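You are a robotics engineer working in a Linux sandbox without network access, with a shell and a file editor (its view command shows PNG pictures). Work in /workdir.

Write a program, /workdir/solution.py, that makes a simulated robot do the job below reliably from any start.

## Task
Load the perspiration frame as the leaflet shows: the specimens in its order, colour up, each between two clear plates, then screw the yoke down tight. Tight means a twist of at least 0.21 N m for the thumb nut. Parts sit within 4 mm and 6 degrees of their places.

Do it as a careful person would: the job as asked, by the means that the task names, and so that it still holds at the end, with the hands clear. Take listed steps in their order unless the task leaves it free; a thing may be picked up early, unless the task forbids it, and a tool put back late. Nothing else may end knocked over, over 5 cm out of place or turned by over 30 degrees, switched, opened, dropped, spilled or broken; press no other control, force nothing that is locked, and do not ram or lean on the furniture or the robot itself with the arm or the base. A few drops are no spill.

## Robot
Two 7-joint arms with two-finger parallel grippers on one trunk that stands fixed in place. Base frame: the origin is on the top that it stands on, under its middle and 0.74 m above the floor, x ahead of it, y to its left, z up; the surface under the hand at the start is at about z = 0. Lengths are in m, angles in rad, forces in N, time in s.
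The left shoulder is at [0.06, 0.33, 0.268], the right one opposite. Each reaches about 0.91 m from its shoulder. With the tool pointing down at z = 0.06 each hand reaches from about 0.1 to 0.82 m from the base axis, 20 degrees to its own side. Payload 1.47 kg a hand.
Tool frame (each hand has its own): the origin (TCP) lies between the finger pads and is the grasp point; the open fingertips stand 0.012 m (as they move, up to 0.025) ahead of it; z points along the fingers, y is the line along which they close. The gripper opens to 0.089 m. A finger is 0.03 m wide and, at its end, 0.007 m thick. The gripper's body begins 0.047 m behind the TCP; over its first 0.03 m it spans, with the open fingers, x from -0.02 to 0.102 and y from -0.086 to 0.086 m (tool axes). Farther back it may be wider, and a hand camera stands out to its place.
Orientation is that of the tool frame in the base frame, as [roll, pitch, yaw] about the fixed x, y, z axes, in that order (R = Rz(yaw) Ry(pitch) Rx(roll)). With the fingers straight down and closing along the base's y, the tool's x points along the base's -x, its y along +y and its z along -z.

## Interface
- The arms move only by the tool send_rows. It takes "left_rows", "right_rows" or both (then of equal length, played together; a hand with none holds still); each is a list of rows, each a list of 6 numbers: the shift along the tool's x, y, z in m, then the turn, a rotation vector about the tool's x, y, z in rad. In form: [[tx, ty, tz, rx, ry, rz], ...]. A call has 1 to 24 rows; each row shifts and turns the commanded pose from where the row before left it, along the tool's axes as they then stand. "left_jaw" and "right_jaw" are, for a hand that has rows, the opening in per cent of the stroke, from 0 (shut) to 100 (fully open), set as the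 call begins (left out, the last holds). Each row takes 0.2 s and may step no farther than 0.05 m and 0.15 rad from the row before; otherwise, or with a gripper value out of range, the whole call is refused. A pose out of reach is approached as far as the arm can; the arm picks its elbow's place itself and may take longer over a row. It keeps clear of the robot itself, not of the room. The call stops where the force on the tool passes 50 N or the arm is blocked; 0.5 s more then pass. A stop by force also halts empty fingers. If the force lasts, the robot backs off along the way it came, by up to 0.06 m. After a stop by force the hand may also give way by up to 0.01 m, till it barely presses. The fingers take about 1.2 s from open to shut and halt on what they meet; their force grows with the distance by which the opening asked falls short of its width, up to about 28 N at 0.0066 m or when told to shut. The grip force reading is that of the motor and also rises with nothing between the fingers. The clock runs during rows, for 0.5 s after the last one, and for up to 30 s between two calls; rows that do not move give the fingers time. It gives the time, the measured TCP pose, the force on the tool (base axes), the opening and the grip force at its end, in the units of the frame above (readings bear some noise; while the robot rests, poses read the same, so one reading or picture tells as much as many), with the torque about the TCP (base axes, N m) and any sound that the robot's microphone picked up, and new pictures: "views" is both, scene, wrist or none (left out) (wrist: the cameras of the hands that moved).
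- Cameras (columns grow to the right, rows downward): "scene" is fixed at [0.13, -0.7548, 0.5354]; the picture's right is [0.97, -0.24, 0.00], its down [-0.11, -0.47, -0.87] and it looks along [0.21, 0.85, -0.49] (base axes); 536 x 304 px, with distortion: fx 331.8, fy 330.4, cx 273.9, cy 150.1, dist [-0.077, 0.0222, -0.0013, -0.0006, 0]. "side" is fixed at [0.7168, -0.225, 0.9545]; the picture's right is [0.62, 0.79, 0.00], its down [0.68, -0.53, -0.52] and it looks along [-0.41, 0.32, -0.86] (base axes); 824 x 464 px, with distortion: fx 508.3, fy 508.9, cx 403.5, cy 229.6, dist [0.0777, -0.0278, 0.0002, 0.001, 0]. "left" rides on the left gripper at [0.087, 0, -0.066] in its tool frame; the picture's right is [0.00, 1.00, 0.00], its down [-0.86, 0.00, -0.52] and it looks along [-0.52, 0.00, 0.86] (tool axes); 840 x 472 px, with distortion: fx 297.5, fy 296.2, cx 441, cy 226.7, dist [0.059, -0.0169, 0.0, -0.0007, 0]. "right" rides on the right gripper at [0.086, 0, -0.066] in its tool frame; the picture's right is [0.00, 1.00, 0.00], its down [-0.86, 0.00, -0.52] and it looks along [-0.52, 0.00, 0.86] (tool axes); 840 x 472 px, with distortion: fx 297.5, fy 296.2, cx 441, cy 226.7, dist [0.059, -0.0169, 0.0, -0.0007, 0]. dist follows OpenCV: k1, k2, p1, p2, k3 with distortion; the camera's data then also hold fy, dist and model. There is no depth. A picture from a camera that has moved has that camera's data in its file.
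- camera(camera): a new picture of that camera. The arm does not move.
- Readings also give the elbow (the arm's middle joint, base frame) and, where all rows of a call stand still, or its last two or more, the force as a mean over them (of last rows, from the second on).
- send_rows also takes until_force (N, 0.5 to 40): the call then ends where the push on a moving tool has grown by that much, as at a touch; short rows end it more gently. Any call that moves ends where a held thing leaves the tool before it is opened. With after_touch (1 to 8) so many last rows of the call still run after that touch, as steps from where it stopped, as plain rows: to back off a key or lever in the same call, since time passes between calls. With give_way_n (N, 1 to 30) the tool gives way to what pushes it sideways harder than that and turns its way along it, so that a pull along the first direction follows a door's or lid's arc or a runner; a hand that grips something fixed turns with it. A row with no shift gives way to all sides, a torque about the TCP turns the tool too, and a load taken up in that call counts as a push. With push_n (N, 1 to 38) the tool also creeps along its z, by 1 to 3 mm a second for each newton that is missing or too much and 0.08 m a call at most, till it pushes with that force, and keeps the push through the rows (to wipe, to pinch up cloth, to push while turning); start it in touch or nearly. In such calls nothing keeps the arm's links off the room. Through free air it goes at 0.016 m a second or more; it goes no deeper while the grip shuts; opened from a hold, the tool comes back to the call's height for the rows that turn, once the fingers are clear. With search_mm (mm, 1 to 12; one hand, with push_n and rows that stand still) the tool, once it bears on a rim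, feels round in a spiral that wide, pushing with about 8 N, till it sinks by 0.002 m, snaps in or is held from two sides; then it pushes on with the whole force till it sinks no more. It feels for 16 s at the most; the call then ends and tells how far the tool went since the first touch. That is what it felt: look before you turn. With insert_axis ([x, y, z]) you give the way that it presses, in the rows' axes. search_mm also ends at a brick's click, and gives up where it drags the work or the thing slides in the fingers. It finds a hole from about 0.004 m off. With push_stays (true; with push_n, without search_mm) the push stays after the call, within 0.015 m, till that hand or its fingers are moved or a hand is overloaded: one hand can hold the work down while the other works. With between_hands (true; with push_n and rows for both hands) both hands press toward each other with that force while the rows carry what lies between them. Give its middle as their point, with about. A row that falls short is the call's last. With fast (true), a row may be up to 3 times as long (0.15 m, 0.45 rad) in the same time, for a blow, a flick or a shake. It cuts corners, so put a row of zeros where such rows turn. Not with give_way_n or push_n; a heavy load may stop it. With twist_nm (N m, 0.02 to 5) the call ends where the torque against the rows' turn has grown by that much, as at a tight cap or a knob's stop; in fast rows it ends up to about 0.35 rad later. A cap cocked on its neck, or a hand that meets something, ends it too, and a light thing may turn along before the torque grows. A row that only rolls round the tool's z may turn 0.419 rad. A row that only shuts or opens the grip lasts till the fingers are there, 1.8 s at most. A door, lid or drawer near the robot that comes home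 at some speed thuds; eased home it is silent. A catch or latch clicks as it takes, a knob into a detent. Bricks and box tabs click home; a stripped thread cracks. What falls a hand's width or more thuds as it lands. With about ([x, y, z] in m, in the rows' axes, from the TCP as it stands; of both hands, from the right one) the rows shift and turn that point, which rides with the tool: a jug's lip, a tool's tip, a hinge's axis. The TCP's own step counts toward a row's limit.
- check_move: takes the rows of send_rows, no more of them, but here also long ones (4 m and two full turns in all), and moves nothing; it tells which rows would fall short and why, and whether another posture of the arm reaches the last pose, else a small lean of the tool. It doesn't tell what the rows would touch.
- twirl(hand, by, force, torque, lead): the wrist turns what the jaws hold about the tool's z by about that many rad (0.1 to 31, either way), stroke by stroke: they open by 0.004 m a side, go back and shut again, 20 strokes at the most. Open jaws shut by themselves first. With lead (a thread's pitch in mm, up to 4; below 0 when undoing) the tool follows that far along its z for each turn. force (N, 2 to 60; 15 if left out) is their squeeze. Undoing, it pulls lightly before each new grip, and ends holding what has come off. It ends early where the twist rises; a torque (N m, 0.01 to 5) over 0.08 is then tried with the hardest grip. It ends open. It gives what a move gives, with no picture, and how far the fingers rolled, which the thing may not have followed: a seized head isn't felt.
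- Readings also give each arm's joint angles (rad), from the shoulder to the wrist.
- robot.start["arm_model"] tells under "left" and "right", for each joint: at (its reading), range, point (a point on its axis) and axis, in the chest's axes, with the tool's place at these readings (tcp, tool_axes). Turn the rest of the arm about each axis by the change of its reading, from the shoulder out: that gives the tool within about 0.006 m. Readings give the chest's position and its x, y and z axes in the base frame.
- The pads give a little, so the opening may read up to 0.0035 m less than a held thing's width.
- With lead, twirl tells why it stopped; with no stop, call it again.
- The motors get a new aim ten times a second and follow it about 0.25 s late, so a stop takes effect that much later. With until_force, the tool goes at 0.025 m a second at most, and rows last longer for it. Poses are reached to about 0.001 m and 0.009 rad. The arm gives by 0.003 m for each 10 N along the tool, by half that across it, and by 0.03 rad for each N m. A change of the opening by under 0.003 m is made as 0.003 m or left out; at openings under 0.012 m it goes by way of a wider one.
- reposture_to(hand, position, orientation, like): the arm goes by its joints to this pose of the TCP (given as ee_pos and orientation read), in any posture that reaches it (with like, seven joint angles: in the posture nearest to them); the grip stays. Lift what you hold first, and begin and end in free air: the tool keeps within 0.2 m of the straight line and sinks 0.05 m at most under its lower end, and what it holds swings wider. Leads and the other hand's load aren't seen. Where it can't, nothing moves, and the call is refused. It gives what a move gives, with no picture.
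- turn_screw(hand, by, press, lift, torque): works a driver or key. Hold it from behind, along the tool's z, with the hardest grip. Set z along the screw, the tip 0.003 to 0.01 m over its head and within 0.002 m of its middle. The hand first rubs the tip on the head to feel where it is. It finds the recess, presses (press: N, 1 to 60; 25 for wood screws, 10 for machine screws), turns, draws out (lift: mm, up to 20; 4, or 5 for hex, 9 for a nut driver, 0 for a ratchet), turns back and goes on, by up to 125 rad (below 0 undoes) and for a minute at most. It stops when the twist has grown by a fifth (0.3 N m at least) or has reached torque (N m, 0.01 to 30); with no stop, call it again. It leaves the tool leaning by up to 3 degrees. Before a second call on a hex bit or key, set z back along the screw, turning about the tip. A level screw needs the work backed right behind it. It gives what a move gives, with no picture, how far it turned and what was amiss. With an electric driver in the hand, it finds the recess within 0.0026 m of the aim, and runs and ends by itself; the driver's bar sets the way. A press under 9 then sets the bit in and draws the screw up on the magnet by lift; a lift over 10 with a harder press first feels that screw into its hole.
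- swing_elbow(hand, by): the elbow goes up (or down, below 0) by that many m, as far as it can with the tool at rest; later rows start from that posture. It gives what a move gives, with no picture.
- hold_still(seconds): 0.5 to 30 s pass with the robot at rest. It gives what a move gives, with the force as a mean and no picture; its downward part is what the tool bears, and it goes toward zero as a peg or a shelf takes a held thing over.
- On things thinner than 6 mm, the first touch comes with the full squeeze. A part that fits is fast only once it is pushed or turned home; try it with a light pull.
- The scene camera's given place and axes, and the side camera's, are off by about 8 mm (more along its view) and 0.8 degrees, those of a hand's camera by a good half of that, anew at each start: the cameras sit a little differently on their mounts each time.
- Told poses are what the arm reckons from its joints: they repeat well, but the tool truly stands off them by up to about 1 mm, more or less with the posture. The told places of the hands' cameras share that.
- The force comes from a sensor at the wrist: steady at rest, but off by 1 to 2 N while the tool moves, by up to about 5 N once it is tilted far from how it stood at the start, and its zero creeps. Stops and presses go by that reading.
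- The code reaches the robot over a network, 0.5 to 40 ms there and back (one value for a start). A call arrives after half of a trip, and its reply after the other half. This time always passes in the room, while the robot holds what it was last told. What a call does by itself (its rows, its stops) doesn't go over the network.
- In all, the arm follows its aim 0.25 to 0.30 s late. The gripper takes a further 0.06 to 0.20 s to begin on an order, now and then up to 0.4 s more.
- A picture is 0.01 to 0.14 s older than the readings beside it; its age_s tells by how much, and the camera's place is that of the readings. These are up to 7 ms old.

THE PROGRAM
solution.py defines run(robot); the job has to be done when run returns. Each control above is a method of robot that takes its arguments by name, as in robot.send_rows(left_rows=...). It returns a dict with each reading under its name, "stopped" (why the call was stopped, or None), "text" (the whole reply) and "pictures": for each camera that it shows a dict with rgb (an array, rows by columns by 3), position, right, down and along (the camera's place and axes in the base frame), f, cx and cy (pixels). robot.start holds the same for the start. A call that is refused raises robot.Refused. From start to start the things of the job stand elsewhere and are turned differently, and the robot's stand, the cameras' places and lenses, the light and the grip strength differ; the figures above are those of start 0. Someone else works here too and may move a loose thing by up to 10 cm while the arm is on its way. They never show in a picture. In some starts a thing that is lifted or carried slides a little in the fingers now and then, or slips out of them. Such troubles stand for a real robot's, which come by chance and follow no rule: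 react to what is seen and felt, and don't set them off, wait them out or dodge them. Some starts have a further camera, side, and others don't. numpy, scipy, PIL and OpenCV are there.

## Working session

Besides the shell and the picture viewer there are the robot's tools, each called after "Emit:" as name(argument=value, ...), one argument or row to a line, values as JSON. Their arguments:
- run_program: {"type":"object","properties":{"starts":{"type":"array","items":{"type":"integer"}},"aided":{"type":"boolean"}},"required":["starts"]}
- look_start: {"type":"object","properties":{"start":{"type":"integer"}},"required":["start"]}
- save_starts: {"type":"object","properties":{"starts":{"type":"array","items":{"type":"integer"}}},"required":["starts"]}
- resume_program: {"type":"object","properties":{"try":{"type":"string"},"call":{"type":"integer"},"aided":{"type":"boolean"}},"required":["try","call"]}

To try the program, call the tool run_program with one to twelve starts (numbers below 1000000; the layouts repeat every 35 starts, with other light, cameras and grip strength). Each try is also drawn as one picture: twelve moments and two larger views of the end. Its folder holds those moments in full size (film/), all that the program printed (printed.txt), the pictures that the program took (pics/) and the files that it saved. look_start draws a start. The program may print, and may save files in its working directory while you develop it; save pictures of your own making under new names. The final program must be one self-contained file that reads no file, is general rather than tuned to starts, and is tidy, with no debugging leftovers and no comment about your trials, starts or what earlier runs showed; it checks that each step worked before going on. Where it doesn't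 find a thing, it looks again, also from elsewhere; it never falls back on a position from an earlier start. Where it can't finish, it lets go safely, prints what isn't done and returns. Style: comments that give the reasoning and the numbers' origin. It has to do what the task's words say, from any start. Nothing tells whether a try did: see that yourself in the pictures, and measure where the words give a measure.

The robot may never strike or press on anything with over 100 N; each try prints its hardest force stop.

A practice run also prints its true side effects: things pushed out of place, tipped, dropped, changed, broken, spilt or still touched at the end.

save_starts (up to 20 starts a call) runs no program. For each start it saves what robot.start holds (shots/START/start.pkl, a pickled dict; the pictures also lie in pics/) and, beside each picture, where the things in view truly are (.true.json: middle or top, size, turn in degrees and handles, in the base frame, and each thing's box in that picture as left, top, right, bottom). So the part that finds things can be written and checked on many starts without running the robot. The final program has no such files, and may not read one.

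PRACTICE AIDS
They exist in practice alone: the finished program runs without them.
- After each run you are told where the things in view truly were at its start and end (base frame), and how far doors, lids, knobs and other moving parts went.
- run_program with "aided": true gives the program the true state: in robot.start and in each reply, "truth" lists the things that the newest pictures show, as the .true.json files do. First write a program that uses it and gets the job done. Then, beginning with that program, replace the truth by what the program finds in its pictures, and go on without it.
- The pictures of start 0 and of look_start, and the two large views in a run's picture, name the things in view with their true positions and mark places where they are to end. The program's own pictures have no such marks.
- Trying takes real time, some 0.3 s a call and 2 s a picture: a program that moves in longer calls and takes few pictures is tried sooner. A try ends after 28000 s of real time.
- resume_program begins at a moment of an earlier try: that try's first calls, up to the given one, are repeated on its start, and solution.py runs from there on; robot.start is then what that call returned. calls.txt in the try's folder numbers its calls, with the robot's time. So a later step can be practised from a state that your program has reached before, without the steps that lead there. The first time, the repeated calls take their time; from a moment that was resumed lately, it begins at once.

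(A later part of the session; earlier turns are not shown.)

```bash
cd /workdir; sed -n 288,565p dev/p3_job.py
```

```text
        part = locate(views, kind, place, others, self.ground, hints) if views else None
        log('  RECOVER', kind.name, *([round(part.score, 2), six(inverse(self.frame) @ part.pose)[:3], np.degrees(np.arcsin(part.pose[2, :2])).round()] if part else [None]), truth=part and (kind, part.pose)); dump(self)  #DBG
        if part is None or part.score < FOUND:
            for view in views:
                self.note(view, place, 0.35)
            return None
        self.parts.insert(0, part)
        return part

    # ---- moving

    def go(self, arm, options, gap=None):
        self.pilot.park(self.pilot.other(arm))
        return self.pilot.go(arm, options, gap)

    def strain(self, arm, point):
        """How awkward a place is for an arm; 0 in its easy ring. Close to the column the elbow
        stands behind the shoulder, and the robot may turn it upright though a wall is there."""
        radius, bearing = arm.polar(point)
        crossing = self.pilot.other(arm).polar(point)[0] < 0.25
        elbow = np.r_[arm.around(0.8 * (radius - 0.43), bearing), 0.5, 0.085]
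        cramped = self.pilot.room_clearance(elbow[None], elbow[None]) < -0.01
        return ((radius < NEAR) + 10 * max(0, NEAR - radius) + 100 * max(0, radius - FAR)
                + 0.4 * crossing + 3 * cramped)

    def elbow_room(self, tool, gap):
        """How far the hand keeps from the frame's studs and pins."""
        balls = hand_balls(inverse(self.frame) @ tool, gap)
        posts = [(x, 0, STUD_TOP) for x in (STUD_X, -STUD_X)]
        posts += itertools.product((PIN_X, -PIN_X), (PIN_Y, -PIN_Y), [PIN_TOP])
        return min(rod_clearance(balls, (x, y, 0), (x, y, z), 0.004) for x, y, z in posts)

    def lift(self, arm, z=TRAVEL_Z):
        """Straight up; slowly where a part may rub on the frame's posts."""
        if np.linalg.norm((arm.pose - self.frame)[:2, 3]) < FRAME.length and arm.load:
            arm.move([at_height(arm.target, max(z, arm.pose[2, 3]))], step=0.005, until_force=12)
        self.pilot.run(arm, [shifted(arm.target, z=0.02 * (arm.pose[2, 3] < z - 0.02)),
                             at_height(arm.target, max(z, arm.pose[2, 3]))])

    def let_go(self, arm, kind):
        arm.load = None
        arm.set_gap(kind.width + SPARE_GAP)
        self.lift(arm)

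    # ---- picking up

    def holds_for(self, part, dice):
        """Ways to pinch a part (the arguments of pinch), the best first. One that has fallen is
        pinched wherever both fingers get a bite of it. The hand then needn't follow its tilt
        all the way, since the pads hold at 30 degrees to its sides."""
        kind, gap = part.kind, part.kind.width + SPARE_GAP
        turns = np.arange(8) * np.pi / 4 if kind is NUT else (0, np.pi)
        if not part.fallen:
            room = [min(0.01, self.elbow_room(pinch(part, turn), gap)) for turn in turns]
            return [(turn,) for turn, left in zip(turns, room) if left > max(room) - 0.003]
        roll, pitch = np.arcsin(part.pose[2, 1]), -np.arcsin(part.pose[2, 0])
        shares = lambda angle: (0, 0.35, 0.7, 1) if abs(angle) > 0.09 and kind is not NUT else (0,)
        others = [other for other in self.parts if other is not part]
        tips = corners(0.03, kind.width + 0.004, 0, 0), corners(0.03, kind.width + 0.014, 0, 0)
        ranked = []
        for hold in itertools.product(turns, (0,) if kind is NUT else (0, .014, -.014, .03, -.03),
                                      [-roll * k for k in shares(roll) if abs(roll * k) < 0.55],
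                                      [-pitch * k for k in shares(pitch)]):
            tool = pinch(part, *hold)
            ends = apply(drawn_back(tool, -fingertip(kind.width)), np.vstack(tips))
            sunk = max(0, (self.ground(ends, others) - ends[:, 2]).max())
            balls = hand_balls(shifted(tool, z=sunk), gap)[:5]
            room = min(self.elbow_room(shifted(tool, z=sunk), gap),
                       (balls[:, 2] - balls[:, 3] - self.ground(balls[:, :3])).min())
            merit = (min(kind.thickness - sunk, 0.003) / 0.003 + min(room, 0.006) / 0.004
                     - 10 * abs(hold[1]) - abs(hold[2]) - 0.3 * abs(hold[3])
                     - 0.5 * (1 + tool[2, 2]) + dice.normal(0, 0.15 * min(part.tries, 2)))
            ranked.append((merit, hold))
        ranked.sort(key=lambda entry: -entry[0])
        log('  holds', [(round(m, 2), np.round(h, 3).tolist()) for m, h in ranked[:3]])  #DBG
        return [hold for merit, hold in ranked[:6] if merit > ranked[0][0] - 0.5]

    def approach(self, kind, dice):
        """Bring the handiest arm over the handiest part of a kind. Returns the arm, the part and
        the way to pinch it."""
        def effort(choice):
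            arm, part = choice
            return (self.strain(arm, part.place) + self.strain(arm, self.frame[:3, 3])
                    + 0.3 * abs(arm.polar(part.place)[0] - 0.45) + 0.3 * (not arm.calibrated)
                    + 0.2 * (arm.polar(arm.pose[:3, 3])[1] * arm.outward > 0.85))

        gap = kind.width + SPARE_GAP
        for arm, part in sorted(itertools.product(self.pilot.arms, self.known(kind)), key=effort):
            holds = self.holds_for(part, dice)
            picks = [way_down(pinch(part, *hold)) for hold in holds]
            if self.pilot.in_reach(arm, picks, gap):
                if not arm.calibrated:
                    self.calibrate(arm)
                with contextlib.suppress(NoWay):
                    return arm, part, holds[self.go(arm, picks, gap)]
        return None, None, None

    def size_up(self, arm, part, reach):
        """Measure a part that lies under the hand. Returns whether it is still there."""
        view = self.look(arm)
        turn = 0 if part.kind is NUT else 10 * reach
        pose, support = measure(view, part.kind, part.pose, (reach, reach, 0.7 * reach, 0, 0, turn),
                                (0, 0, 0, 0.02, 0.02, 0))
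        log('  size', part.kind.name, round(support, 2), six(inverse(part.pose) @ pose), truth=(part.kind, pose))  #DBG
        if support > SURE and looks_like(view, part.kind, pose):
            level = part.kind.rest if pose[2, 3] > part.kind.rest / 2 else 0.0
            part.pose = flat_pose(*pose[:2, 3], level, heading(pose))
            part.fallen = level != part.kind.rest
            return True
        return False

    def pick(self, arm, part, hold):
        """Pinch a part from just above and lift it. Returns whether the fingers have it. The
        fingertips reach down as they close, so where they may have to graze what a fallen part
        lies on, that is felt for first."""
        kind, tool = part.kind, pinch(part, *hold)
        closing, up = fingertip(kind.width) - fingertip(kind.width + SPARE_GAP), -tool[:3, 2]
        self.pilot.run(arm, [drawn_back(tool, 0.024)])
        touched = arm.feel_down(tool, 0.004, up)
        if part.fallen:
            # Amid the stack there is nothing to touch, and the next plate is only 2.4 mm lower.
            amid = Part(PLATE, self.frame).covers(part.place) and kind not in SPECIMENS
            touched = touched or arm.feel_down(drawn_back(tool, -closing - 0.002 * (not amid)),
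                                               0.001, up)
            arm.move([drawn_back(arm.target, closing - 0.0005 * touched)])
        short = (arm.pose - tool)[:3, 3] @ up
        log('  low', touched, six(inverse(tool) @ arm.pose))  #DBG
        if short < (0.012 if part.fallen else 0.003):
            grip = inverse(arm.pose) @ part.pose
            roll = abs(grip[1, 2])
            arm.span = kind.width * np.sqrt(1 - roll ** 2)
            arm.set_gap(arm.span - SQUEEZE)
            if arm.holds() and arm.gap < kind.width + 0.002:
                arm.load, arm.grip = kind, grip
                if roll < 0.09 and abs(grip[0, 2]) < 0.09:      # the pads have squared it
                    arm.grip = make_pose(grip[:3, 3] * (1, 0, 1), FINGERS_DOWN[:3, :3])
                self.lift(arm, TRAVEL_Z + kind.length / 2 * np.hypot(*part.pose[2, :2]))
                if arm.holds():
                    return True
        log('  pick failed', arm.gap)  #DBG
        self.let_go(arm, kind)
        return False

    def fetch(self, kind):
        """Pick up a part, square and near its middle. Returns the arm that holds it."""
        last, dice, tries = None, np.random.default_rng(len(self.laid)), 0
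        for _ in range(10):
            self.hunt(kind, last)
            for part in self.known(kind):
                part.tries = tries
            arm, part, hold = self.approach(kind, dice)
            if arm is None:
                self.draw_near(min(self.known(kind), key=lambda part: min(
                    self.strain(arm, part.place) for arm in self.pilot.arms)))
                continue
            self.parts.remove(part)
            last = part.place
            # It may be moved at any time, so it is measured from above and again from close by.
            there = part.fallen or self.size_up(arm, part, 0.018)
            if there:
                self.pilot.run(arm, way_down(pinch(part, *hold))[:2])
                there = part.fallen or self.size_up(arm, part, 0.005)
            if not there:
                self.lift(arm)
                self.look_again(part)
            elif not self.pick(arm, part, hold):
                tries += 1
                self.find_fallen(kind, last, [part.pose])
            elif arm.grip[2, 2] == -1 and abs(arm.grip[0, 3]) < 0.017:     # the pins leave 20 mm
                return arm
            else:
                last = self.set_aside(arm)
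        raise Trouble(f"a {kind.name} can't be picked up")

    def look_again(self, part):
        """Look for a part that isn't as it was last seen: it was moved, or knocked askew."""
        log('  NOTE look again', part.kind.name)  #DBG
        for view in itertools.islice(self.views_of(self.handiest(part.place), part.place, 0.33), 1):
            self.note(view, part.place, 0.3)
        near = [other for other in self.parts if other.kind is part.kind
                and np.linalg.norm(other.place - part.place) < 0.015]
        self.parts = [other for other in self.parts if other not in near]
        if near or len(self.known(part.kind)) < self.wanted[part.kind]:
            self.find_fallen(part.kind, part.place, [other.pose for other in near + [part]])

    def free_room(self, place):
        """How far it is from a place to the nearest thing on the top."""
        things = [part for part in self.parts] + [Part(FRAME, self.frame)]
        gaps = [np.linalg.norm(np.maximum(0, np.abs(apply(inverse(thing.pose), np.r_[place[:2], 0])[:2])
                                          - (thing.kind.length / 2, thing.kind.width / 2)))
                for thing in things]
        return min(self.bare(place), *gaps)

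    def set_aside(self, arm):
        """Put a held part down on the bare top, where it comes to lie flat, and find it again
        there. Returns the place."""
        kind, here = arm.load, arm.pose[:3, 3]
        spots = [np.r_[arm.around(radius, bearing), 0] for radius in np.arange(0.26, 0.66, 0.025)
                 for bearing in arm.outward * np.arange(-1.2, 1.3, 0.06)]
        spots.sort(key=lambda spot: np.linalg.norm(spot - here) + self.strain(arm, spot)
                   - 20 * min(self.free_room(spot), kind.length / 2 + 0.035))
        spots = [spots[0]] + [spot for spot in spots if np.linalg.norm(spot - spots[0]) > 0.1][:1]
        tools = [hand_pose(*spot[:2], fingertip(kind.width) - 0.002, heading(arm.pose) + turn)
                 for spot in spots for turn in (0, 1.0, -1.0, 2.0, -2.0)]
        tool = tools[self.go(arm, [[at_height(tool, 0.19), tool] for tool in tools])]
        lowest = Part(kind, tool @ arm.grip).box[:, 2].min()
        self.pilot.run(arm, [shifted(tool, z=0.025 - min(lowest, 0))])
        arm.feel_down(tool, 0.002)
        pose = arm.pose @ arm.grip
        log('  NOTE set aside', six(pose)[:3], arm.pose[2, 3])  #DBG
        arm.load = None
        arm.set_gap(kind.width + 2 * SPARE_GAP)
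        self.lift(arm)
        self.find_fallen(kind, pose[:3, 3], [flat_pose(*pose[:2, 3], 0, heading(pose))])
        return pose[:3, 3]

    def draw_near(self, part):
        """Slide a part that no hand can pinch toward the shoulder, along its rails if it is on
        them. A neighbour that is in the way is put aside first."""
        kind, place = part.kind, part.place
        arm = min(self.pilot.arms, key=lambda arm: self.strain(arm, place))
        inward, on_rails = arm.polar(place)[1] + np.pi, place[2] > RACK_TOP - 0.003
        if on_rails:
            inward += wrap(2 * (heading(part.pose) + np.pi / 2 - inward)) / 2
        way = np.outer(np.arange(0.01, 0.3, 0.002), np.r_[direction(inward), 0])
        shift = next((step for step in way if arm.polar(place + step)[0] < FAR + 0.005), None)
        if shift is None or arm.polar(place)[0] < FAR - 0.02:
            raise Trouble(f"the {kind.name} is out of reach")
        for other in (other for its in KIT if its is not kind for other in self.known(its)):
            if other.covers(np.linspace(place, place + shift, 9), kind.width / 2 + SPARE_GAP).any():
                self.set_aside(self.fetch(other.kind))
                return
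        if not arm.calibrated:
            self.calibrate(arm)
        self.parts.remove(part)
        part = self.find_fallen(kind, place, [part.pose])
        if part is not None:
            self.slide(arm, part, shift + (place - part.place) * (1, 1, 0), inward, on_rails)

    def slide(self, arm, part, shift, inward, on_rails):
        """A hand that leans, with its camera on top, reaches 0.87 m with the lower edge of its
        fingertips. Between the rails they hook the part's far side. Elsewhere they press on it
        and take it along, but on rails no farther than they must, since the rack comes too."""
        kind, ahead = part.kind, np.r_[direction(inward), 0]
        spot = part.place - (kind.width / 2 + 0.012) * ahead - (0, 0, 0.003)
        beyond = arm.polar(spot)[0] - 0.87
        hooks = on_rails and beyond < 0
        if hooks:
            stroke = shift + 0.008 * ahead
        else:
            spot = part.place + (0, 0, kind.thickness)
            stroke = shift = min(beyond + 0.004, 0.04) * ahead if on_rails else shift
        gap, options = 0.0 if kind is NUT else 0.02, []
        for lean in (0.5, 0.7, 0.85):
            tool = hand_pose(0, 0, 0, inward, -lean)
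            tool = shifted(tool, *(spot - apply(tool, (-0.015, 0, fingertip(gap)))))
            options.append([shifted(tool, *(0.03 * ahead + (0, 0, 0.1))), shifted(tool, z=0.018),
                            tool, shifted(tool, *stroke)])
        _, above, tool, end = options[self.go(arm, options, gap)]
        log('  NOTE slide', kind.name, hooks, shift * 1000, six(tool), arm.joints, truth=(kind, part.pose))  #DBG
        self.pilot.run(arm, [above])
        # Leaning, the sensor reads up to 5 N off; what it reads in free air is added.
        pressing = {"push_n": float(np.clip(4 + arm.force[2], 1, 12)),
                    "insert_axis": (-tool[2, :3]).tolist()}
        touched = arm.feel_down(shifted(tool, z=0 if hooks else -0.006), 0.002)
        way = between(arm.pose, shifted(arm.pose, *stroke), 0.005, ROW_TURN)
        if hooks:
            # Leaning fingers would wedge the part down on the rails and drag the rack along, so
            # they rise a little in each short push, and back off after it.
            for pose in way:
                push, back = shifted(pose, z=0.0012), shifted(pose, *(-0.003 * ahead))
                arm.move([push, push, back], until_force=8)
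        elif touched:
            arm.send(as_rows(arm.pose, way), **pressing)
        log('    slid', touched, six(arm.pose)[:3], arm.force)  #DBG
        self.pilot.run(arm, [shifted(arm.pose, z=0.02),
                             shifted(arm.pose, *(0.03 * ahead + (0, 0, 0.1)))])
        carried = [other for other in self.parts if on_rails and not hooks and other.place[2] > 0.009
```

```bash
cd /workdir; cat tools/sumr.py; for s in 15 21 26 29 32 10 28; do echo "== $s"; grep -E "NOTE|DROPPED|RECOVER|pick failed|holds" runs/031_start$s/log.txt | grep -v -E "IK|cand" | cut -c1-220 | head -40; done
```

```text
import sys,glob,re
for pat in sys.argv[1:]:
  for d in sorted(glob.glob('/workdir/runs/'+pat+'_start*')):
    L=(open(d+'/log.txt').read()+open(d+'/printed.txt').read()).split('\n'); print('==',d.split('/')[-1],sum('LAY' in l for l in L),'lays',L[-2][:120])
    last=''
    for l in L:
        if 'LAY' in l: last=l
        hit=re.search(r'DROP|TROUBLE|Error|failed|stopped: (?!the twist)|sound|survey.*\(|search|RECOVER|NOTE|IK',l)
        m=re.search(r'\]\s+(size|aim|frame|on stud) (?:[a-z ]*?)(\d\.\d+)',l)
        if m and float(m[2])<0.6: hit=True
        m=re.search(r'aim \S+ \[(.*?)\]',l)
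        if m and max(abs(float(x)) for x in m[1].split())>2.5: hit=True
        m=re.search(r'laid \| true \[(.*?)\] foot (\S+) yaw (\S+)',l)
        if m and (max(abs(float(x)) for x in m[1].split())>2 or abs(float(m[2]))>1.6 or abs(float(m[3]))>2): hit=True
        m=re.search(r'lowered \[(.*?)\]',l)
        if m and abs(float(m[1].split()[2]))>3: hit=True
        if hit:
            if last: print('   ',last); last=''
            print('   ',l[:170])
== 15
  [140] NOTE REFUSED reposture_to it found no way there; nothing moved [-0.47 -0.66  0.66  2.39 -1.76 -0.43 -0.13]
[140]   NOTE refused [-0.36 -0.69  0.22  2.52 -0.97  0.4  -0.14]
  [144] NOTE REFUSED reposture_to it found no way there; nothing moved [ 1.71 -0.67 -0.61  2.38  1.8  -0.42 -1.11]
[144]   NOTE refused [ 0.89 -0.71 -0.13  2.51  1.02  0.42 -0.43]
  [148] NOTE REFUSED reposture_to it found no way there; nothing moved [ 1.89 -0.66 -0.62  2.39  1.79 -0.42  0.88]
[148]   NOTE refused [ 1.22 -0.71 -0.14  2.51  1.03  0.41  0.39]
  [198] NOTE REFUSED reposture_to it found no way there; nothing moved [ 2.29 -0.68 -0.93  2.36  1.83 -0.63 -1.08]
[198]   NOTE refused [ 2.03 -0.72 -0.76  2.45  1.1   0.01 -0.39]
  [202] NOTE REFUSED reposture_to it found no way there; nothing moved [ 2.06 -0.67 -0.76  2.39  1.68 -0.44  0.96]
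[202]   NOTE refused [ 1.54 -0.69 -0.4   2.52  0.84  0.4   0.5 ]
[206]   NOTE the red specimen has slipped out of the fingers
[206]   DROPPED red specimen [ 326.6   76.6  294.6 -170.2    5.1  -40.1]
[218]   RECOVER red specimen 0.12 [-74.7 199.6  62.5] [-32. -56.] | true [28.8 32.4] foot -51.5 yaw 41.6 tilt 0
[218]   NOTE hunt red specimen [0.3 0.  0. ]
[221]   NOTE hunt red specimen [0.3 0.3 0. ]
[224]   NOTE hunt red specimen [ 0.3 -0.3  0. ]
[231]   NOTE hunt red specimen [0.3 0.6 0. ]
[238]   NOTE hunt red specimen [ 0.3 -0.6  0. ]
[243]   NOTE hunt red specimen [0.55 0.   0.  ]
[246]   NOTE hunt red specimen [0.55 0.3  0.  ]
[252]   NOTE hunt red specimen [ 0.55 -0.3   0.  ]
[257]   NOTE hunt red specimen [0.55 0.6  0.  ]
[262]   NOTE hunt red specimen [ 0.55 -0.6   0.  ]
== 21
[62]   NOTE the clear plate has slipped out of the fingers
[62]   DROPPED clear plate [530.3 137.3 390.6 101.5  47.8  27.2]
[74]   RECOVER clear plate 2.04 [-262.4 -185.5   -0.6] [-0.  1.] | true [0.9 0.2] foot 0.6 yaw 0.5 tilt 180
[74]   holds [(np.float64(2.5), [0.0, 0.0, -0.0, -0.0]), (np.float64(2.5), [3.142, 0.0, -0.0, -0.0]), (np.float64(2.36), [0.0, 0.014, -0.0, -0.0])]
  [185] NOTE REFUSED reposture_to it found no way there; nothing moved [-0.68 -0.5   0.8   2.34 -2.04 -0.57  1.33]
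[185]   NOTE refused [-0.38 -0.58  0.57  2.44 -1.35  0.01  0.96]
  [188] NOTE REFUSED reposture_to it found no way there; nothing moved [-0.5  -0.53  0.66  2.37 -1.85 -0.37 -0.9 ]
[188]   NOTE refused [-0.01 -0.63  0.28  2.51 -0.97  0.43 -0.36]
  [192] NOTE REFUSED reposture_to it found no way there; nothing moved [ 1.42 -0.51 -0.82  2.34  2.03 -0.57 -0.56]
[192]   NOTE refused [ 1.12 -0.57 -0.59  2.43  1.36  0.03 -0.76]
  [197] NOTE REFUSED reposture_to it found no way there; nothing moved [ 1.23 -0.53 -0.67  2.37  1.85 -0.37  1.82]
[197]   NOTE refused [ 0.72 -0.62 -0.28  2.5   0.98  0.45  0.88]
[197]   NOTE the left hand finds no way there
[203]   NOTE set aside [238.1  76.3   2.8] 0.0232
[215]   RECOVER clear plate 2.18 [-179.3   62.1    2.4] [ 1. -0.] | true [ 0.4 -0.8] foot 0.5 yaw 0.2 tilt 0
[222]   holds [(np.float64(2.5), [0.0, 0.0, 0.0, 0.0]), (np.float64(2.5), [3.142, 0.0, 0.0, 0.0]), (np.float64(2.36), [0.0, 0.014, 0.0, 0.0])]
[279]   NOTE the blue specimen has slipped out of the fingers
[279]   DROPPED blue specimen [ 384.5  -99.2  506.2 -153.1   54.9  -46. ]
[302]   RECOVER blue specimen 2.7 [-341.6  -81.3   12.2] [10.  9.] | true [1.3 0.6] foot -12.3 yaw -1.0 tilt 14
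[302]   holds [(np.float64(2.29), [0.0, 0.0, -0.0, 0.0]), (np.float64(2.29), [3.142, 0.0, -0.0, 0.0]), (np.float64(2.27), [0.0, 0.0, -0.0, 0.06])]
  [353] NOTE REFUSED reposture_to it found no way there; nothing moved [-0.52 -0.53  0.67  2.37 -1.84 -0.37  1.2 ]
[353]   NOTE refused [-0.03 -0.62  0.3   2.51 -0.94  0.43  0.69]
  [357] NOTE REFUSED reposture_to it found no way there; nothing moved [ 1.38 -0.5  -0.79  2.34  2.05 -0.57 -0.2 ]
[357]   NOTE refused [ 1.03 -0.56 -0.52  2.43  1.38  0.04 -0.04]
[360]   NOTE the clear plate has slipped out of the fingers
[360]   DROPPED clear plate [ 483.3  289.9  349.8 -142.4   -0.4  -55.3]
[372]   RECOVER clear plate 2.65 [ -38.8 -257.2    1.7] [ 1. -0.] | true [1.3 0.2] foot -0.2 yaw 0.2 tilt 0
[372]   holds [(np.float64(2.5), [0.0, 0.0, 0.0, 0.0]), (np.float64(2.5), [3.142, 0.0, 0.0, 0.0]), (np.float64(2.36), [0.0, 0.014, 0.0, 0.0])]
  [387] NOTE REFUSED reposture_to it found no way there; nothing moved [-0.76 -0.51  0.81  2.34 -2.03 -0.57  1.06]
[387]   NOTE refused [-0.46 -0.58  0.59  2.44 -1.32  0.02  0.46]
  [392] NOTE REFUSED reposture_to it found no way there; nothing moved [-0.58 -0.49  0.77  2.33 -2.07 -0.57 -1.06]
[392]   NOTE refused [-0.22 -0.56  0.49  2.44 -1.4   0.04 -0.76]
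  [397] NOTE REFUSED reposture_to it found no way there; nothing moved [ 1.52 -0.5  -0.86  2.33  2.   -0.56 -0.84]
[397]   NOTE refused [ 1.29 -0.59 -0.69  2.43  1.25  0.05 -1.32]
[406]   NOTE the clear plate has slipped out of the fingers
[406]   DROPPED clear plate [410.2 128.9 329.8 140.7   9.9   8.9]
[418]   RECOVER clear plate 2.7 [-206.5 -174.4   12.3] [-6.  3.] | true [-0.1  1.1] foot -7.5 yaw 0.5 tilt 173
[418]   holds [(np.float64(2.5), [0.0, 0.0, -0.0, -0.0]), (np.float64(2.5), [3.142, 0.0, -0.0, -0.0]), (np.float64(2.49), [0.0, 0.0, -0.0, -0.034])]
  [512] NOTE REFUSED reposture_to it found no way there; nothing moved [-0.9  -0.7   0.75  2.4  -1.66 -0.46  0.98]
[512]   NOTE refused [-0.57 -0.72  0.41  2.52 -0.79  0.36  0.52]
== 26
  [68] NOTE REFUSED reposture_to it found no way there; nothing moved [-0.82 -0.5   0.84  2.33 -2.02 -0.57  1.84]
[68]   NOTE refused [-0.69 -0.59  0.66  2.44 -1.28  0.03  1.28]
  [71] NOTE REFUSED reposture_to it found no way there; nothing moved [ 1.42 -0.68 -0.71  2.39  1.7  -0.45 -1.56]
[71]   NOTE refused [ 0.87 -0.7  -0.33  2.52  0.86  0.39 -0.52]
  [75] NOTE REFUSED reposture_to it found no way there; nothing moved [-0.61 -0.5   0.77  2.33 -2.06 -0.57 -0.63]
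[75]   NOTE refused [-0.25 -0.56  0.49  2.44 -1.4   0.04 -0.52]
  [79] NOTE REFUSED reposture_to it found no way there; nothing moved [ 1.51 -0.51 -0.88  2.33  1.99 -0.56 -0.31]
[79]   NOTE refused [ 1.29 -0.6  -0.71  2.43  1.25  0.06 -0.92]
[79]   NOTE the left hand finds no way there
[85]   NOTE set aside [414.1 265.1   2.5] 0.0236
[97]   RECOVER clear plate 2.62 [-151.1 -112.8   -1.9] [ 0. -0.] | true [0.3 0. ] foot 0.1 yaw -0.3 tilt 0
[107]   holds [(np.float64(2.5), [0.0, 0.0, 0.0, 0.0]), (np.float64(2.5), [3.142, 0.0, 0.0, 0.0]), (np.float64(2.36), [0.0, 0.014, 0.0, 0.0])]
  [223] NOTE REFUSED reposture_to it found no way there; nothing moved [ 1.46 -0.69 -0.73  2.4   1.68 -0.45 -1.6 ]
[223]   NOTE refused [ 0.94 -0.7  -0.38  2.52  0.83  0.39 -0.63]
  [226] NOTE REFUSED reposture_to it found no way there; nothing moved [-0.5  -0.53  0.68  2.37 -1.83 -0.38  1.46]
[226]   NOTE refused [-0.04 -0.63  0.32  2.51 -0.92  0.41  0.53]
  [230] NOTE REFUSED reposture_to it found no way there; nothing moved [ 1.41 -0.51 -0.78  2.34  2.05 -0.57  0.28]
[230]   NOTE refused [ 1.04 -0.57 -0.51  2.43  1.4   0.04  0.24]
  [234] NOTE REFUSED reposture_to it found no way there; nothing moved [-0.75 -0.52  0.88  2.33 -1.98 -0.56 -0.12]
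[234]   NOTE refused [-0.52 -0.61  0.71  2.43 -1.24  0.04  0.54]
[234]   NOTE the left hand finds no way there
[238]   NOTE the clear plate has slipped out of the fingers
[238]   DROPPED clear plate [ 413.7  265.5  109.2 -174.7  -42.3    0.6]
[250]   RECOVER clear plate 2.5 [-127.5  -96.9   -2.3] [-1.  0.] | true [-0.  -0.9] foot 0.3 yaw 0.4 tilt 0
[250]   holds [(np.float64(2.5), [3.142, 0.0, -0.0, -0.0]), (np.float64(2.36), [0.0, 0.014, -0.0, -0.0]), (np.float64(2.36), [3.142, 0.014, -0.0, -0.0])]
[343]   NOTE the clear plate has slipped out of the fingers
[343]   DROPPED clear plate [ 169.6  617.9  140.  -175.9   38.3   -0.6]
[354]   RECOVER clear plate 2.65 [ 248.7 -257.6   10.7] [1. 0.] | true [ 0.2 -0.1] foot 0.7 yaw 0.0 tilt 0
[354]   holds [(np.float64(2.5), [0.0, 0.0, -0.0, 0.0]), (np.float64(2.5), [3.142, 0.0, -0.0, 0.0]), (np.float64(2.36), [0.0, 0.014, -0.0, 0.0])]
  [366] NOTE REFUSED reposture_to it found no way there; nothing moved [-1.23 -0.69  0.75  2.4  -1.67 -0.45  1.89]
[366]   NOTE refused [-1.26 -0.71  0.41  2.52 -0.81  0.39  1.67]
  [369] NOTE REFUSED reposture_to it found no way there; nothing moved [ 1.12 -0.72 -0.59  2.4   1.78 -0.44 -1.14]
[369]   NOTE refused [ 0.26 -0.75 -0.1   2.52  1.03  0.42  0.27]
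  [373] NOTE REFUSED reposture_to it found no way there; nothing moved [-0.93 -0.71  0.92  2.36 -1.82 -0.65 -0.56]
[373]   NOTE refused [-0.64 -0.73  0.74  2.45 -1.1  -0.02 -0.11]
  [377] NOTE REFUSED reposture_to it found no way there; nothing moved [ 1.45 -0.51 -0.83  2.34  2.02 -0.57 -0.12]
[377]   NOTE refused [ 1.17 -0.58 -0.61  2.44  1.33  0.02 -0.56]
[377]   NOTE the left hand finds no way there
[383]   NOTE set aside [414.2 265.4   3.2] 0.0217
[395]   RECOVER clear plate 2.82 [-154.2 -111.7    0.5] [ 1. -0.] | true [-0.  -0.1] foot 0.3 yaw -0.2 tilt 0
== 29
  [60] NOTE REFUSED reposture_to it found no way there; nothing moved [-0.49 -0.49  0.77  2.33 -2.07 -0.56  2.53]
[60]   NOTE refused [-0.52 -0.57  0.53  2.44 -1.35  0.02  2.58]
[63]   NOTE the clear plate has slipped out of the fingers
[63]   DROPPED clear plate [ 410.9   83.9  354.6 -156.1   22.4  -72.8]
[75]   RECOVER clear plate 2.78 [-269.2 -198.2   -1.6] [-1.  1.] | true [0.7 0.3] foot 0.3 yaw -0.2 tilt 0
[75]   holds [(np.float64(2.5), [0.0, 0.0, -0.0, -0.0]), (np.float64(2.5), [3.142, 0.0, -0.0, -0.0]), (np.float64(2.36), [0.0, 0.014, -0.0, -0.0])]
[194]   NOTE the red specimen has slipped out of the fingers
[194]   DROPPED red specimen [241.8  66.4 140.2 170.1 -58.1   0.2]
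[205]   RECOVER red specimen 2.91 [-161.    25.8   12.8] [0. 1.] | true [ 0.  -0.5] foot 1.1 yaw 0.1 tilt 0
[205]   holds [(np.float64(1.87), [0.0, 0.0, -0.0, 0.0]), (np.float64(1.87), [3.142, 0.0, -0.0, 0.0]), (np.float64(1.73), [0.0, 0.014, -0.0, 0.0])]
  [256] NOTE REFUSED reposture_to it found no way there; nothing moved [-0.37 -0.51  0.83  2.34 -2.02 -0.57  2.02]
[256]   NOTE refused [-0.18 -0.57  0.6   2.44 -1.3   0.05  1.62]
  [260] NOTE REFUSED reposture_to it found no way there; nothing moved [-0.18 -0.51  0.78  2.34 -2.06 -0.57 -0.38]
[260]   NOTE refused [ 0.17 -0.58  0.51  2.44 -1.38  0.03 -0.02]
  [268] NOTE REFUSED reposture_to it found no way there; nothing moved [ 2.11 -0.69 -0.89  2.36  1.84 -0.65 -2.25]
[268]   NOTE refused [ 1.83 -0.73 -0.71  2.46  1.11 -0.03 -1.93]
  [271] NOTE REFUSED reposture_to it found no way there; nothing moved [ 1.67 -0.54 -0.64  2.37  1.86 -0.37 -0.03]
[271]   NOTE refused [ 1.12 -0.63 -0.21  2.5   1.02  0.44 -0.4 ]
[273]   NOTE the left hand finds no way there
[279]   NOTE set aside [401.1 -50.8   2.2] 0.0233
[291]   RECOVER clear plate 2.63 [-317.4  -60.4   -1.1] [ 0. -0.] | true [0.8 0.4] foot 0.6 yaw 0.4 tilt 0
[298]   holds [(np.float64(2.5), [0.0, 0.0, 0.0, 0.0]), (np.float64(2.5), [3.142, 0.0, 0.0, 0.0]), (np.float64(2.36), [0.0, 0.014, 0.0, 0.0])]
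[394]   NOTE the clear plate has slipped out of the fingers
[394]   DROPPED clear plate [ 480.1  506.3  427.5 -121.5    3.6  -51.5]
[406]   RECOVER clear plate 2.75 [  58.6 -449.4   -0.7] [-1.  0.] | true [-0.2  0.4] foot 0.6 yaw 0.1 tilt 180
[406]   holds [(np.float64(2.5), [0.0, 0.0, -0.0, -0.0]), (np.float64(2.5), [3.142, 0.0, -0.0, -0.0]), (np.float64(2.36), [0.0, 0.014, -0.0, -0.0])]
[421]   NOTE the clear plate has slipped out of the fingers
[421]   DROPPED clear plate [481.6 362.1 170.8 173.6 -46.8   1.1]
[433]   RECOVER clear plate 2.73 [ -11.  -428.7   -0.6] [ 0. -1.] | true [-0.2  1. ] foot 0.4 yaw 0.6 tilt 180
[433]   holds [(np.float64(2.5), [0.0, 0.0, 0.0, 0.0]), (np.float64(2.5), [3.142, 0.0, 0.0, 0.0]), (np.float64(2.36), [0.0, 0.014, 0.0, 0.0])]
  [449] NOTE REFUSED reposture_to it found no way there; nothing moved [-0.27 -0.51  0.85  2.33 -2.   -0.57  1.54]
[449]   NOTE refused [-0.04 -0.6   0.68  2.44 -1.24  0.03  0.65]
  [454] NOTE REFUSED reposture_to it found no way there; nothing moved [-0.18 -0.51  0.78  2.34 -2.05 -0.57 -0.55]
[454]   NOTE refused [ 0.19 -0.57  0.5   2.44 -1.35  0.04 -0.4 ]
  [462] NOTE REFUSED reposture_to it found no way there; nothing moved [ 2.14 -0.7  -0.91  2.36  1.82 -0.65 -2.39]
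[462]   NOTE refused [ 1.86 -0.73 -0.74  2.46  1.06 -0.02 -2.18]
  [465] NOTE REFUSED reposture_to it found no way there; nothing moved [ 1.66 -0.53 -0.63  2.37  1.87 -0.37 -0.08]
[465]   NOTE refused [ 1.1  -0.63 -0.2   2.5   1.02  0.44 -0.49]
[469]   NOTE the left hand finds no way there
[475]   NOTE set aside [401.  -50.6   1.2] 0.0225
== 32
  [120] NOTE REFUSED reposture_to it found no way there; nothing moved [-1.03 -0.67  0.78  2.39 -1.66 -0.44  0.92]
[120]   NOTE refused [-1.07 -0.7   0.47  2.52 -0.78  0.39  1.59]
[124]   NOTE the red specimen has slipped out of the fingers
[124]   DROPPED red specimen [ 374.9 -230.3  271.3  151.3  -53.8   16.7]
[135]   RECOVER red specimen 2.93 [-169.1  -28.9    7.1] [-9.  1.] | true [-0.6 -0.9] foot -8.8 yaw 0.4 tilt 10
[135]   holds [(np.float64(2.29), [0.0, 0.0, -0.0, -0.0]), (np.float64(2.28), [0.0, 0.0, -0.0, -0.058]), (np.float64(2.26), [0.0, 0.0, -0.0, -0.116])]
[151]   NOTE the red specimen has slipped out of the fingers
[151]   DROPPED red specimen [ 241.8 -209.1  136.  -175.7   38.9   -0.2]
[163]   RECOVER red specimen 2.39 [-41.4  14.   32.3] [ -0. -44.] | true [-0.1 -0.6] foot -13.4 yaw -0.2 tilt 44
[163]   holds [(np.float64(-0.07), [3.142, 0.03, 0.267, -0.0]), (np.float64(-0.07), [0.0, 0.03, 0.267, -0.0]), (np.float64(-0.22), [0.0, 0.03, 0.0, -0.0])]
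[195]   holds [(np.float64(-0.07), [3.142, 0.03, 0.267, -0.0]), (np.float64(-0.07), [0.0, 0.03, 0.267, -0.0]), (np.float64(-0.22), [0.0, 0.03, 0.0, -0.0])]
[229]   NOTE the red specimen is out of reach
[241]   holds [(np.float64(-0.07), [3.142, 0.03, 0.267, -0.0]), (np.float64(-0.07), [0.0, 0.03, 0.267, -0.0]), (np.float64(-0.22), [0.0, 0.03, 0.0, -0.0])]
[273]   holds [(np.float64(-0.07), [3.142, 0.03, 0.267, -0.0]), (np.float64(-0.07), [0.0, 0.03, 0.267, -0.0]), (np.float64(-0.22), [0.0, 0.03, 0.0, -0.0])]
[307]   NOTE the red specimen is out of reach
[319]   holds [(np.float64(-0.07), [3.142, 0.03, 0.267, -0.0]), (np.float64(-0.07), [0.0, 0.03, 0.267, -0.0]), (np.float64(-0.22), [0.0, 0.03, 0.0, -0.0])]
[351]   holds [(np.float64(-0.07), [3.142, 0.03, 0.267, -0.0]), (np.float64(-0.07), [0.0, 0.03, 0.267, -0.0]), (np.float64(-0.22), [0.0, 0.03, 0.0, -0.0])]
[385]   NOTE the red specimen is out of reach
[397]   holds [(np.float64(-0.07), [3.142, 0.03, 0.267, -0.0]), (np.float64(-0.07), [0.0, 0.03, 0.267, -0.0]), (np.float64(-0.22), [0.0, 0.03, 0.0, -0.0])]
[429]   holds [(np.float64(-0.07), [3.142, 0.03, 0.267, -0.0]), (np.float64(-0.07), [0.0, 0.03, 0.267, -0.0]), (np.float64(-0.22), [0.0, 0.03, 0.0, -0.0])]
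[463]   NOTE the red specimen is out of reach
[475]   holds [(np.float64(-0.07), [3.142, 0.03, 0.267, -0.0]), (np.float64(-0.07), [0.0, 0.03, 0.267, -0.0]), (np.float64(-0.22), [0.0, 0.03, 0.0, -0.0])]
[507]   holds [(np.float64(-0.07), [3.142, 0.03, 0.267, -0.0]), (np.float64(-0.07), [0.0, 0.03, 0.267, -0.0]), (np.float64(-0.22), [0.0, 0.03, 0.0, -0.0])]
[541]   NOTE the red specimen is out of reach
== 10
[110]   NOTE set aside [ 694.8 -291.9    1.9] 0.0242
[122]   RECOVER green specimen 2.59 [-251.9  109.2   -0.2] [-0.  0.] | true [ 0.2 -0.3] foot 0.2 yaw 0.2 tilt 0
[138]   RECOVER red specimen 2.74 [-289.7 -124.6   11.6] [1. 0.] | true [-0.1 -0.1] foot 0.4 yaw -0.3 tilt 0
[143]   NOTE slide red specimen True [-47.43  -1.83   0.  ] [794.1 -64.9  37.7 174.4  -0.   44.5] [ 0.35  0.78  0.06  1.34 -0.41  0.58  0.67] | true [-0.1 -0.1] foot 0.4 yaw -0.3 tilt 0
[200]   NOTE the clear plate has slipped out of the fingers
[200]   DROPPED clear plate [203.9 118.7 140.2 125.2 129.1   0.2]
[212]   RECOVER clear plate 2.51 [ 284.5 -240.3   11.2] [-1.  0.] | true [-0.7 -0. ] foot 1.0 yaw -0.5 tilt 0
[212]   holds [(np.float64(2.5), [0.0, 0.0, -0.0, -0.0]), (np.float64(2.5), [3.142, 0.0, -0.0, -0.0]), (np.float64(2.36), [0.0, 0.014, -0.0, -0.0])]
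[235]   NOTE the clear plate has slipped out of the fingers
[235]   DROPPED clear plate [ 458.2 -152.    89.1 -179.6   10.8    0.6]
[247]   RECOVER clear plate 1.04 [-0.4  0.2 21.8] [-1. -2.] | true [-0.1  0.1] foot -0.4 yaw 0.3 tilt 0
[289]   RECOVER specimen is off
[289]   holds [(np.float64(2.5), [0.0, 0.0, -0.0, 0.0]), (np.float64(2.5), [3.142, 0.0, -0.0, 0.0]), (np.float64(2.36), [0.0, -0.014, -0.0, 0.0])]
[304]   NOTE set aside [462.1 -23.1   1.1] 0.0216
[316]   RECOVER clear plate 2.83 [  12.6 -128.5    2.1] [1. 1.] | true [-1.5 -0.2] foot -3.3 yaw -0.0 tilt 0
[316]   holds [(np.float64(1.97), [0.0, 0.0, -0.0, 0.0]), (np.float64(1.97), [3.142, 0.0, -0.0, 0.0]), (np.float64(1.28), [3.142, 0.014, -0.0, 0.0])]
[325]   pick failed 0.03
[337]   RECOVER red specimen 2.94 [-1.5  4.  18.5] [-0.  0.] | true [-0.3  0.3] foot 0.6 yaw -0.2 tilt 0
[337]   holds [(np.float64(1.75), [3.142, 0.0, -0.0, -0.0]), (np.float64(1.67), [0.0, 0.0, -0.0, -0.0]), (np.float64(1.34), [0.0, -0.014, -0.0, -0.0])]
[345]   pick failed 0.0321
[357]   RECOVER red specimen 2.94 [-2.8  2.1 19. ] [ 0. -0.] | true [-0.4  0.3] foot 0.3 yaw -0.1 tilt 0
[357]   holds [(np.float64(1.8), [0.0, 0.0, 0.0, 0.0]), (np.float64(1.64), [3.142, 0.014, 0.0, 0.0]), (np.float64(1.24), [3.142, 0.0, 0.0, 0.0])]
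[380]   NOTE the red specimen has slipped out of the fingers
[380]   DROPPED red specimen [ 446.7 -151.5   70.4   10.5  179.5    0.3]
[392]   RECOVER red specimen 2.85 [-2.2 -8.9 19.2] [ 1. -1.] | true [ 0.  -0.2] foot 0.2 yaw 0.5 tilt 0
[392]   holds [(np.float64(1.74), [0.0, 0.0, 0.0, 0.0]), (np.float64(1.74), [3.142, 0.0, 0.0, 0.0]), (np.float64(1.53), [3.142, 0.014, 0.0, 0.0])]
[400]   pick failed 0.0324
[412]   RECOVER red specimen 2.85 [ -3.3 -10.   19.3] [ 1. -2.] | true [ 0.3 -0. ] foot 0.1 yaw 0.7 tilt 0
[412]   holds [(np.float64(1.65), [3.142, 0.0, 0.0, 0.0]), (np.float64(1.57), [0.0, 0.0, 0.0, 0.0]), (np.float64(1.47), [3.142, 0.014, 0.0, 0.0])]
[420]   pick failed 0.0324
[432]   RECOVER red specimen 2.9 [-3.4 -8.1 18.7] [1. 0.] | true [-0.3 -0.2] foot 0.5 yaw 0.2 tilt 0
[432]   holds [(np.float64(1.76), [0.0, 0.0, -0.0, 0.0]), (np.float64(1.61), [3.142, 0.014, -0.0, 0.0]), (np.float64(1.19), [3.142, 0.0, -0.0, 0.0])]
[442]   NOTE the red specimen has slipped out of the fingers
[442]   DROPPED red specimen [ 462.8 -145.3   65.2 -179.4   12.6    1.1]
[454]   RECOVER red specimen 2.9 [-2.2 -7.8 18.5] [ 0. -1.] | true [ 0.4 -0.2] foot 0.8 yaw 0.4 tilt 0
[454]   holds [(np.float64(1.6), [0.0, 0.0, 0.0, 0.0]), (np.float64(1.6), [3.142, 0.0, 0.0, 0.0]), (np.float64(1.1), [3.142, 0.014, 0.0, 0.0])]
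[462]   pick failed 0.0327
[474]   RECOVER red specimen 2.92 [-2.3 -7.5 18.2] [ 0. -0.] | true [ 0.6 -0.5] foot 0.8 yaw 0.1 tilt 0
[474]   holds [(np.float64(1.76), [3.142, 0.0, 0.0, 0.0]), (np.float64(1.67), [0.0, 0.0, 0.0, 0.0]), (np.float64(1.11), [3.142, 0.014, 0.0, 0.0])]
[482]   pick failed 0.0321
== 28
  [204] NOTE REFUSED reposture_to it found no way there; nothing moved [-0.37 -0.49  0.78  2.33 -2.06 -0.57  1.14]
[204]   NOTE refused [-0.4  -0.57  0.53  2.44 -1.38  0.03  1.68]
  [209] NOTE REFUSED reposture_to it found no way there; nothing moved [-0.06 -0.5   0.82  2.33 -2.03 -0.56 -1.66]
[209]   NOTE refused [ 0.22 -0.58  0.61  2.44 -1.33  0.04 -0.77]
  [214] NOTE REFUSED reposture_to it found no way there; nothing moved [ 2.09 -0.5  -0.85  2.33  2.01 -0.56  0.66]
[214]   NOTE refused [ 1.81 -0.57 -0.65  2.43  1.3   0.06 -0.34]
  [218] NOTE REFUSED reposture_to it found no way there; nothing moved [ 1.86 -0.52 -0.67  2.37  1.85 -0.37 -0.85]
[218]   NOTE refused [ 1.36 -0.61 -0.28  2.5   0.97  0.44 -0.19]
[218]   NOTE the left hand finds no way there
[224]   NOTE set aside [369.1  23.6   0.9] 0.0216
[236]   RECOVER clear plate 2.24 [ 178.5 -154.7    0.5] [ 1. -1.] | true [-0.5 -0.1] foot -1.2 yaw -0.8 tilt 0
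[243]   holds [(np.float64(2.5), [0.0, 0.0, 0.0, 0.0]), (np.float64(2.5), [3.142, 0.0, 0.0, 0.0]), (np.float64(2.36), [0.0, 0.014, 0.0, 0.0])]
  [338] NOTE REFUSED reposture_to it found no way there; nothing moved [-0.05 -0.49  0.82  2.33 -2.04 -0.56  0.69]
[338]   NOTE refused [ 0.22 -0.58  0.61  2.44 -1.3   0.02  0.74]
  [343] NOTE REFUSED reposture_to it found no way there; nothing moved [ 2.01 -0.49 -0.79  2.33  2.06 -0.57  1.22]
[343]   NOTE refused [ 1.69 -0.56 -0.54  2.44  1.35  0.03  0.83]
  [348] NOTE REFUSED reposture_to it found no way there; nothing moved [-0.1  -0.5   0.86  2.33 -2.   -0.56 -1.32]
[348]   NOTE refused [ 0.13 -0.59  0.68  2.43 -1.27  0.05 -0.1 ]
  [353] NOTE REFUSED reposture_to it found no way there; nothing moved [ 2.06 -0.5  -0.83  2.33  2.03 -0.56 -1.51]
[353]   NOTE refused [ 1.78 -0.57 -0.62  2.43  1.3   0.05 -1.5 ]
[431]   NOTE look again clear plate
[444]   RECOVER clear plate 2.16 [148.  319.4  11.6] [0. 1.] | true [ 0.2 -0.1] foot -0.0 yaw -0.1 tilt 0
[444]   holds [(np.float64(2.5), [0.0, 0.0, -0.0, 0.0]), (np.float64(2.5), [3.142, 0.0, -0.0, 0.0]), (np.float64(2.36), [0.0, 0.014, -0.0, 0.0])]
  [457] NOTE REFUSED reposture_to it found no way there; nothing moved [-0.39 -0.74  0.55  2.39 -1.82 -0.42  0.17]
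[457]   NOTE refused [-0.19 -0.8   0.01  2.51 -1.11  0.44  0.01]
  [462] NOTE REFUSED reposture_to it found no way there; nothing moved [-0.25 -0.52  0.87  2.33 -1.99 -0.57 -1.74]
[462]   NOTE refused [-0.11 -0.59  0.67  2.43 -1.26  0.06 -0.93]
  [466] NOTE REFUSED reposture_to it found no way there; nothing moved [ 2.1  -0.69 -0.76  2.4   1.66 -0.46  0.57]
[466]   NOTE refused [ 1.59 -0.71 -0.42  2.52  0.81  0.39 -0.81]
  [470] NOTE REFUSED reposture_to it found no way there; nothing moved [ 2.08 -0.69 -0.74  2.39  1.67 -0.45 -0.98]
[470]   NOTE refused [ 1.55 -0.7  -0.39  2.52  0.84  0.39 -0.76]
  [556] NOTE REFUSED reposture_to it found no way there; nothing moved [-0.17 -0.71  0.67  2.39 -1.71 -0.46  0.61]
[556]   NOTE refused [ 0.27 -0.72  0.25  2.52 -0.9   0.38  0.91]
  [561] NOTE REFUSED reposture_to it found no way there; nothing moved [-0.09 -0.53  0.82  2.34 -2.01 -0.58 -1.75]
[561]   NOTE refused [ 0.23 -0.59  0.59  2.44 -1.33  0.03 -0.89]
  [566] NOTE REFUSED reposture_to it found no way there; nothing moved [ 2.29 -0.71 -0.89  2.36  1.83 -0.66  0.88]
[566]   NOTE refused [ 1.97 -0.73 -0.69  2.46  1.15 -0.02 -0.19]
  [570] NOTE REFUSED reposture_to it found no way there; nothing moved [ 2.06 -0.71 -0.72  2.4   1.68 -0.46 -0.64]
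[570]   NOTE refused [ 1.53 -0.72 -0.36  2.52  0.83  0.37 -0.08]
  [618] NOTE REFUSED reposture_to it found no way there; nothing moved [ 2.06 -0.53 -0.81  2.34  2.02 -0.58  1.66]
```

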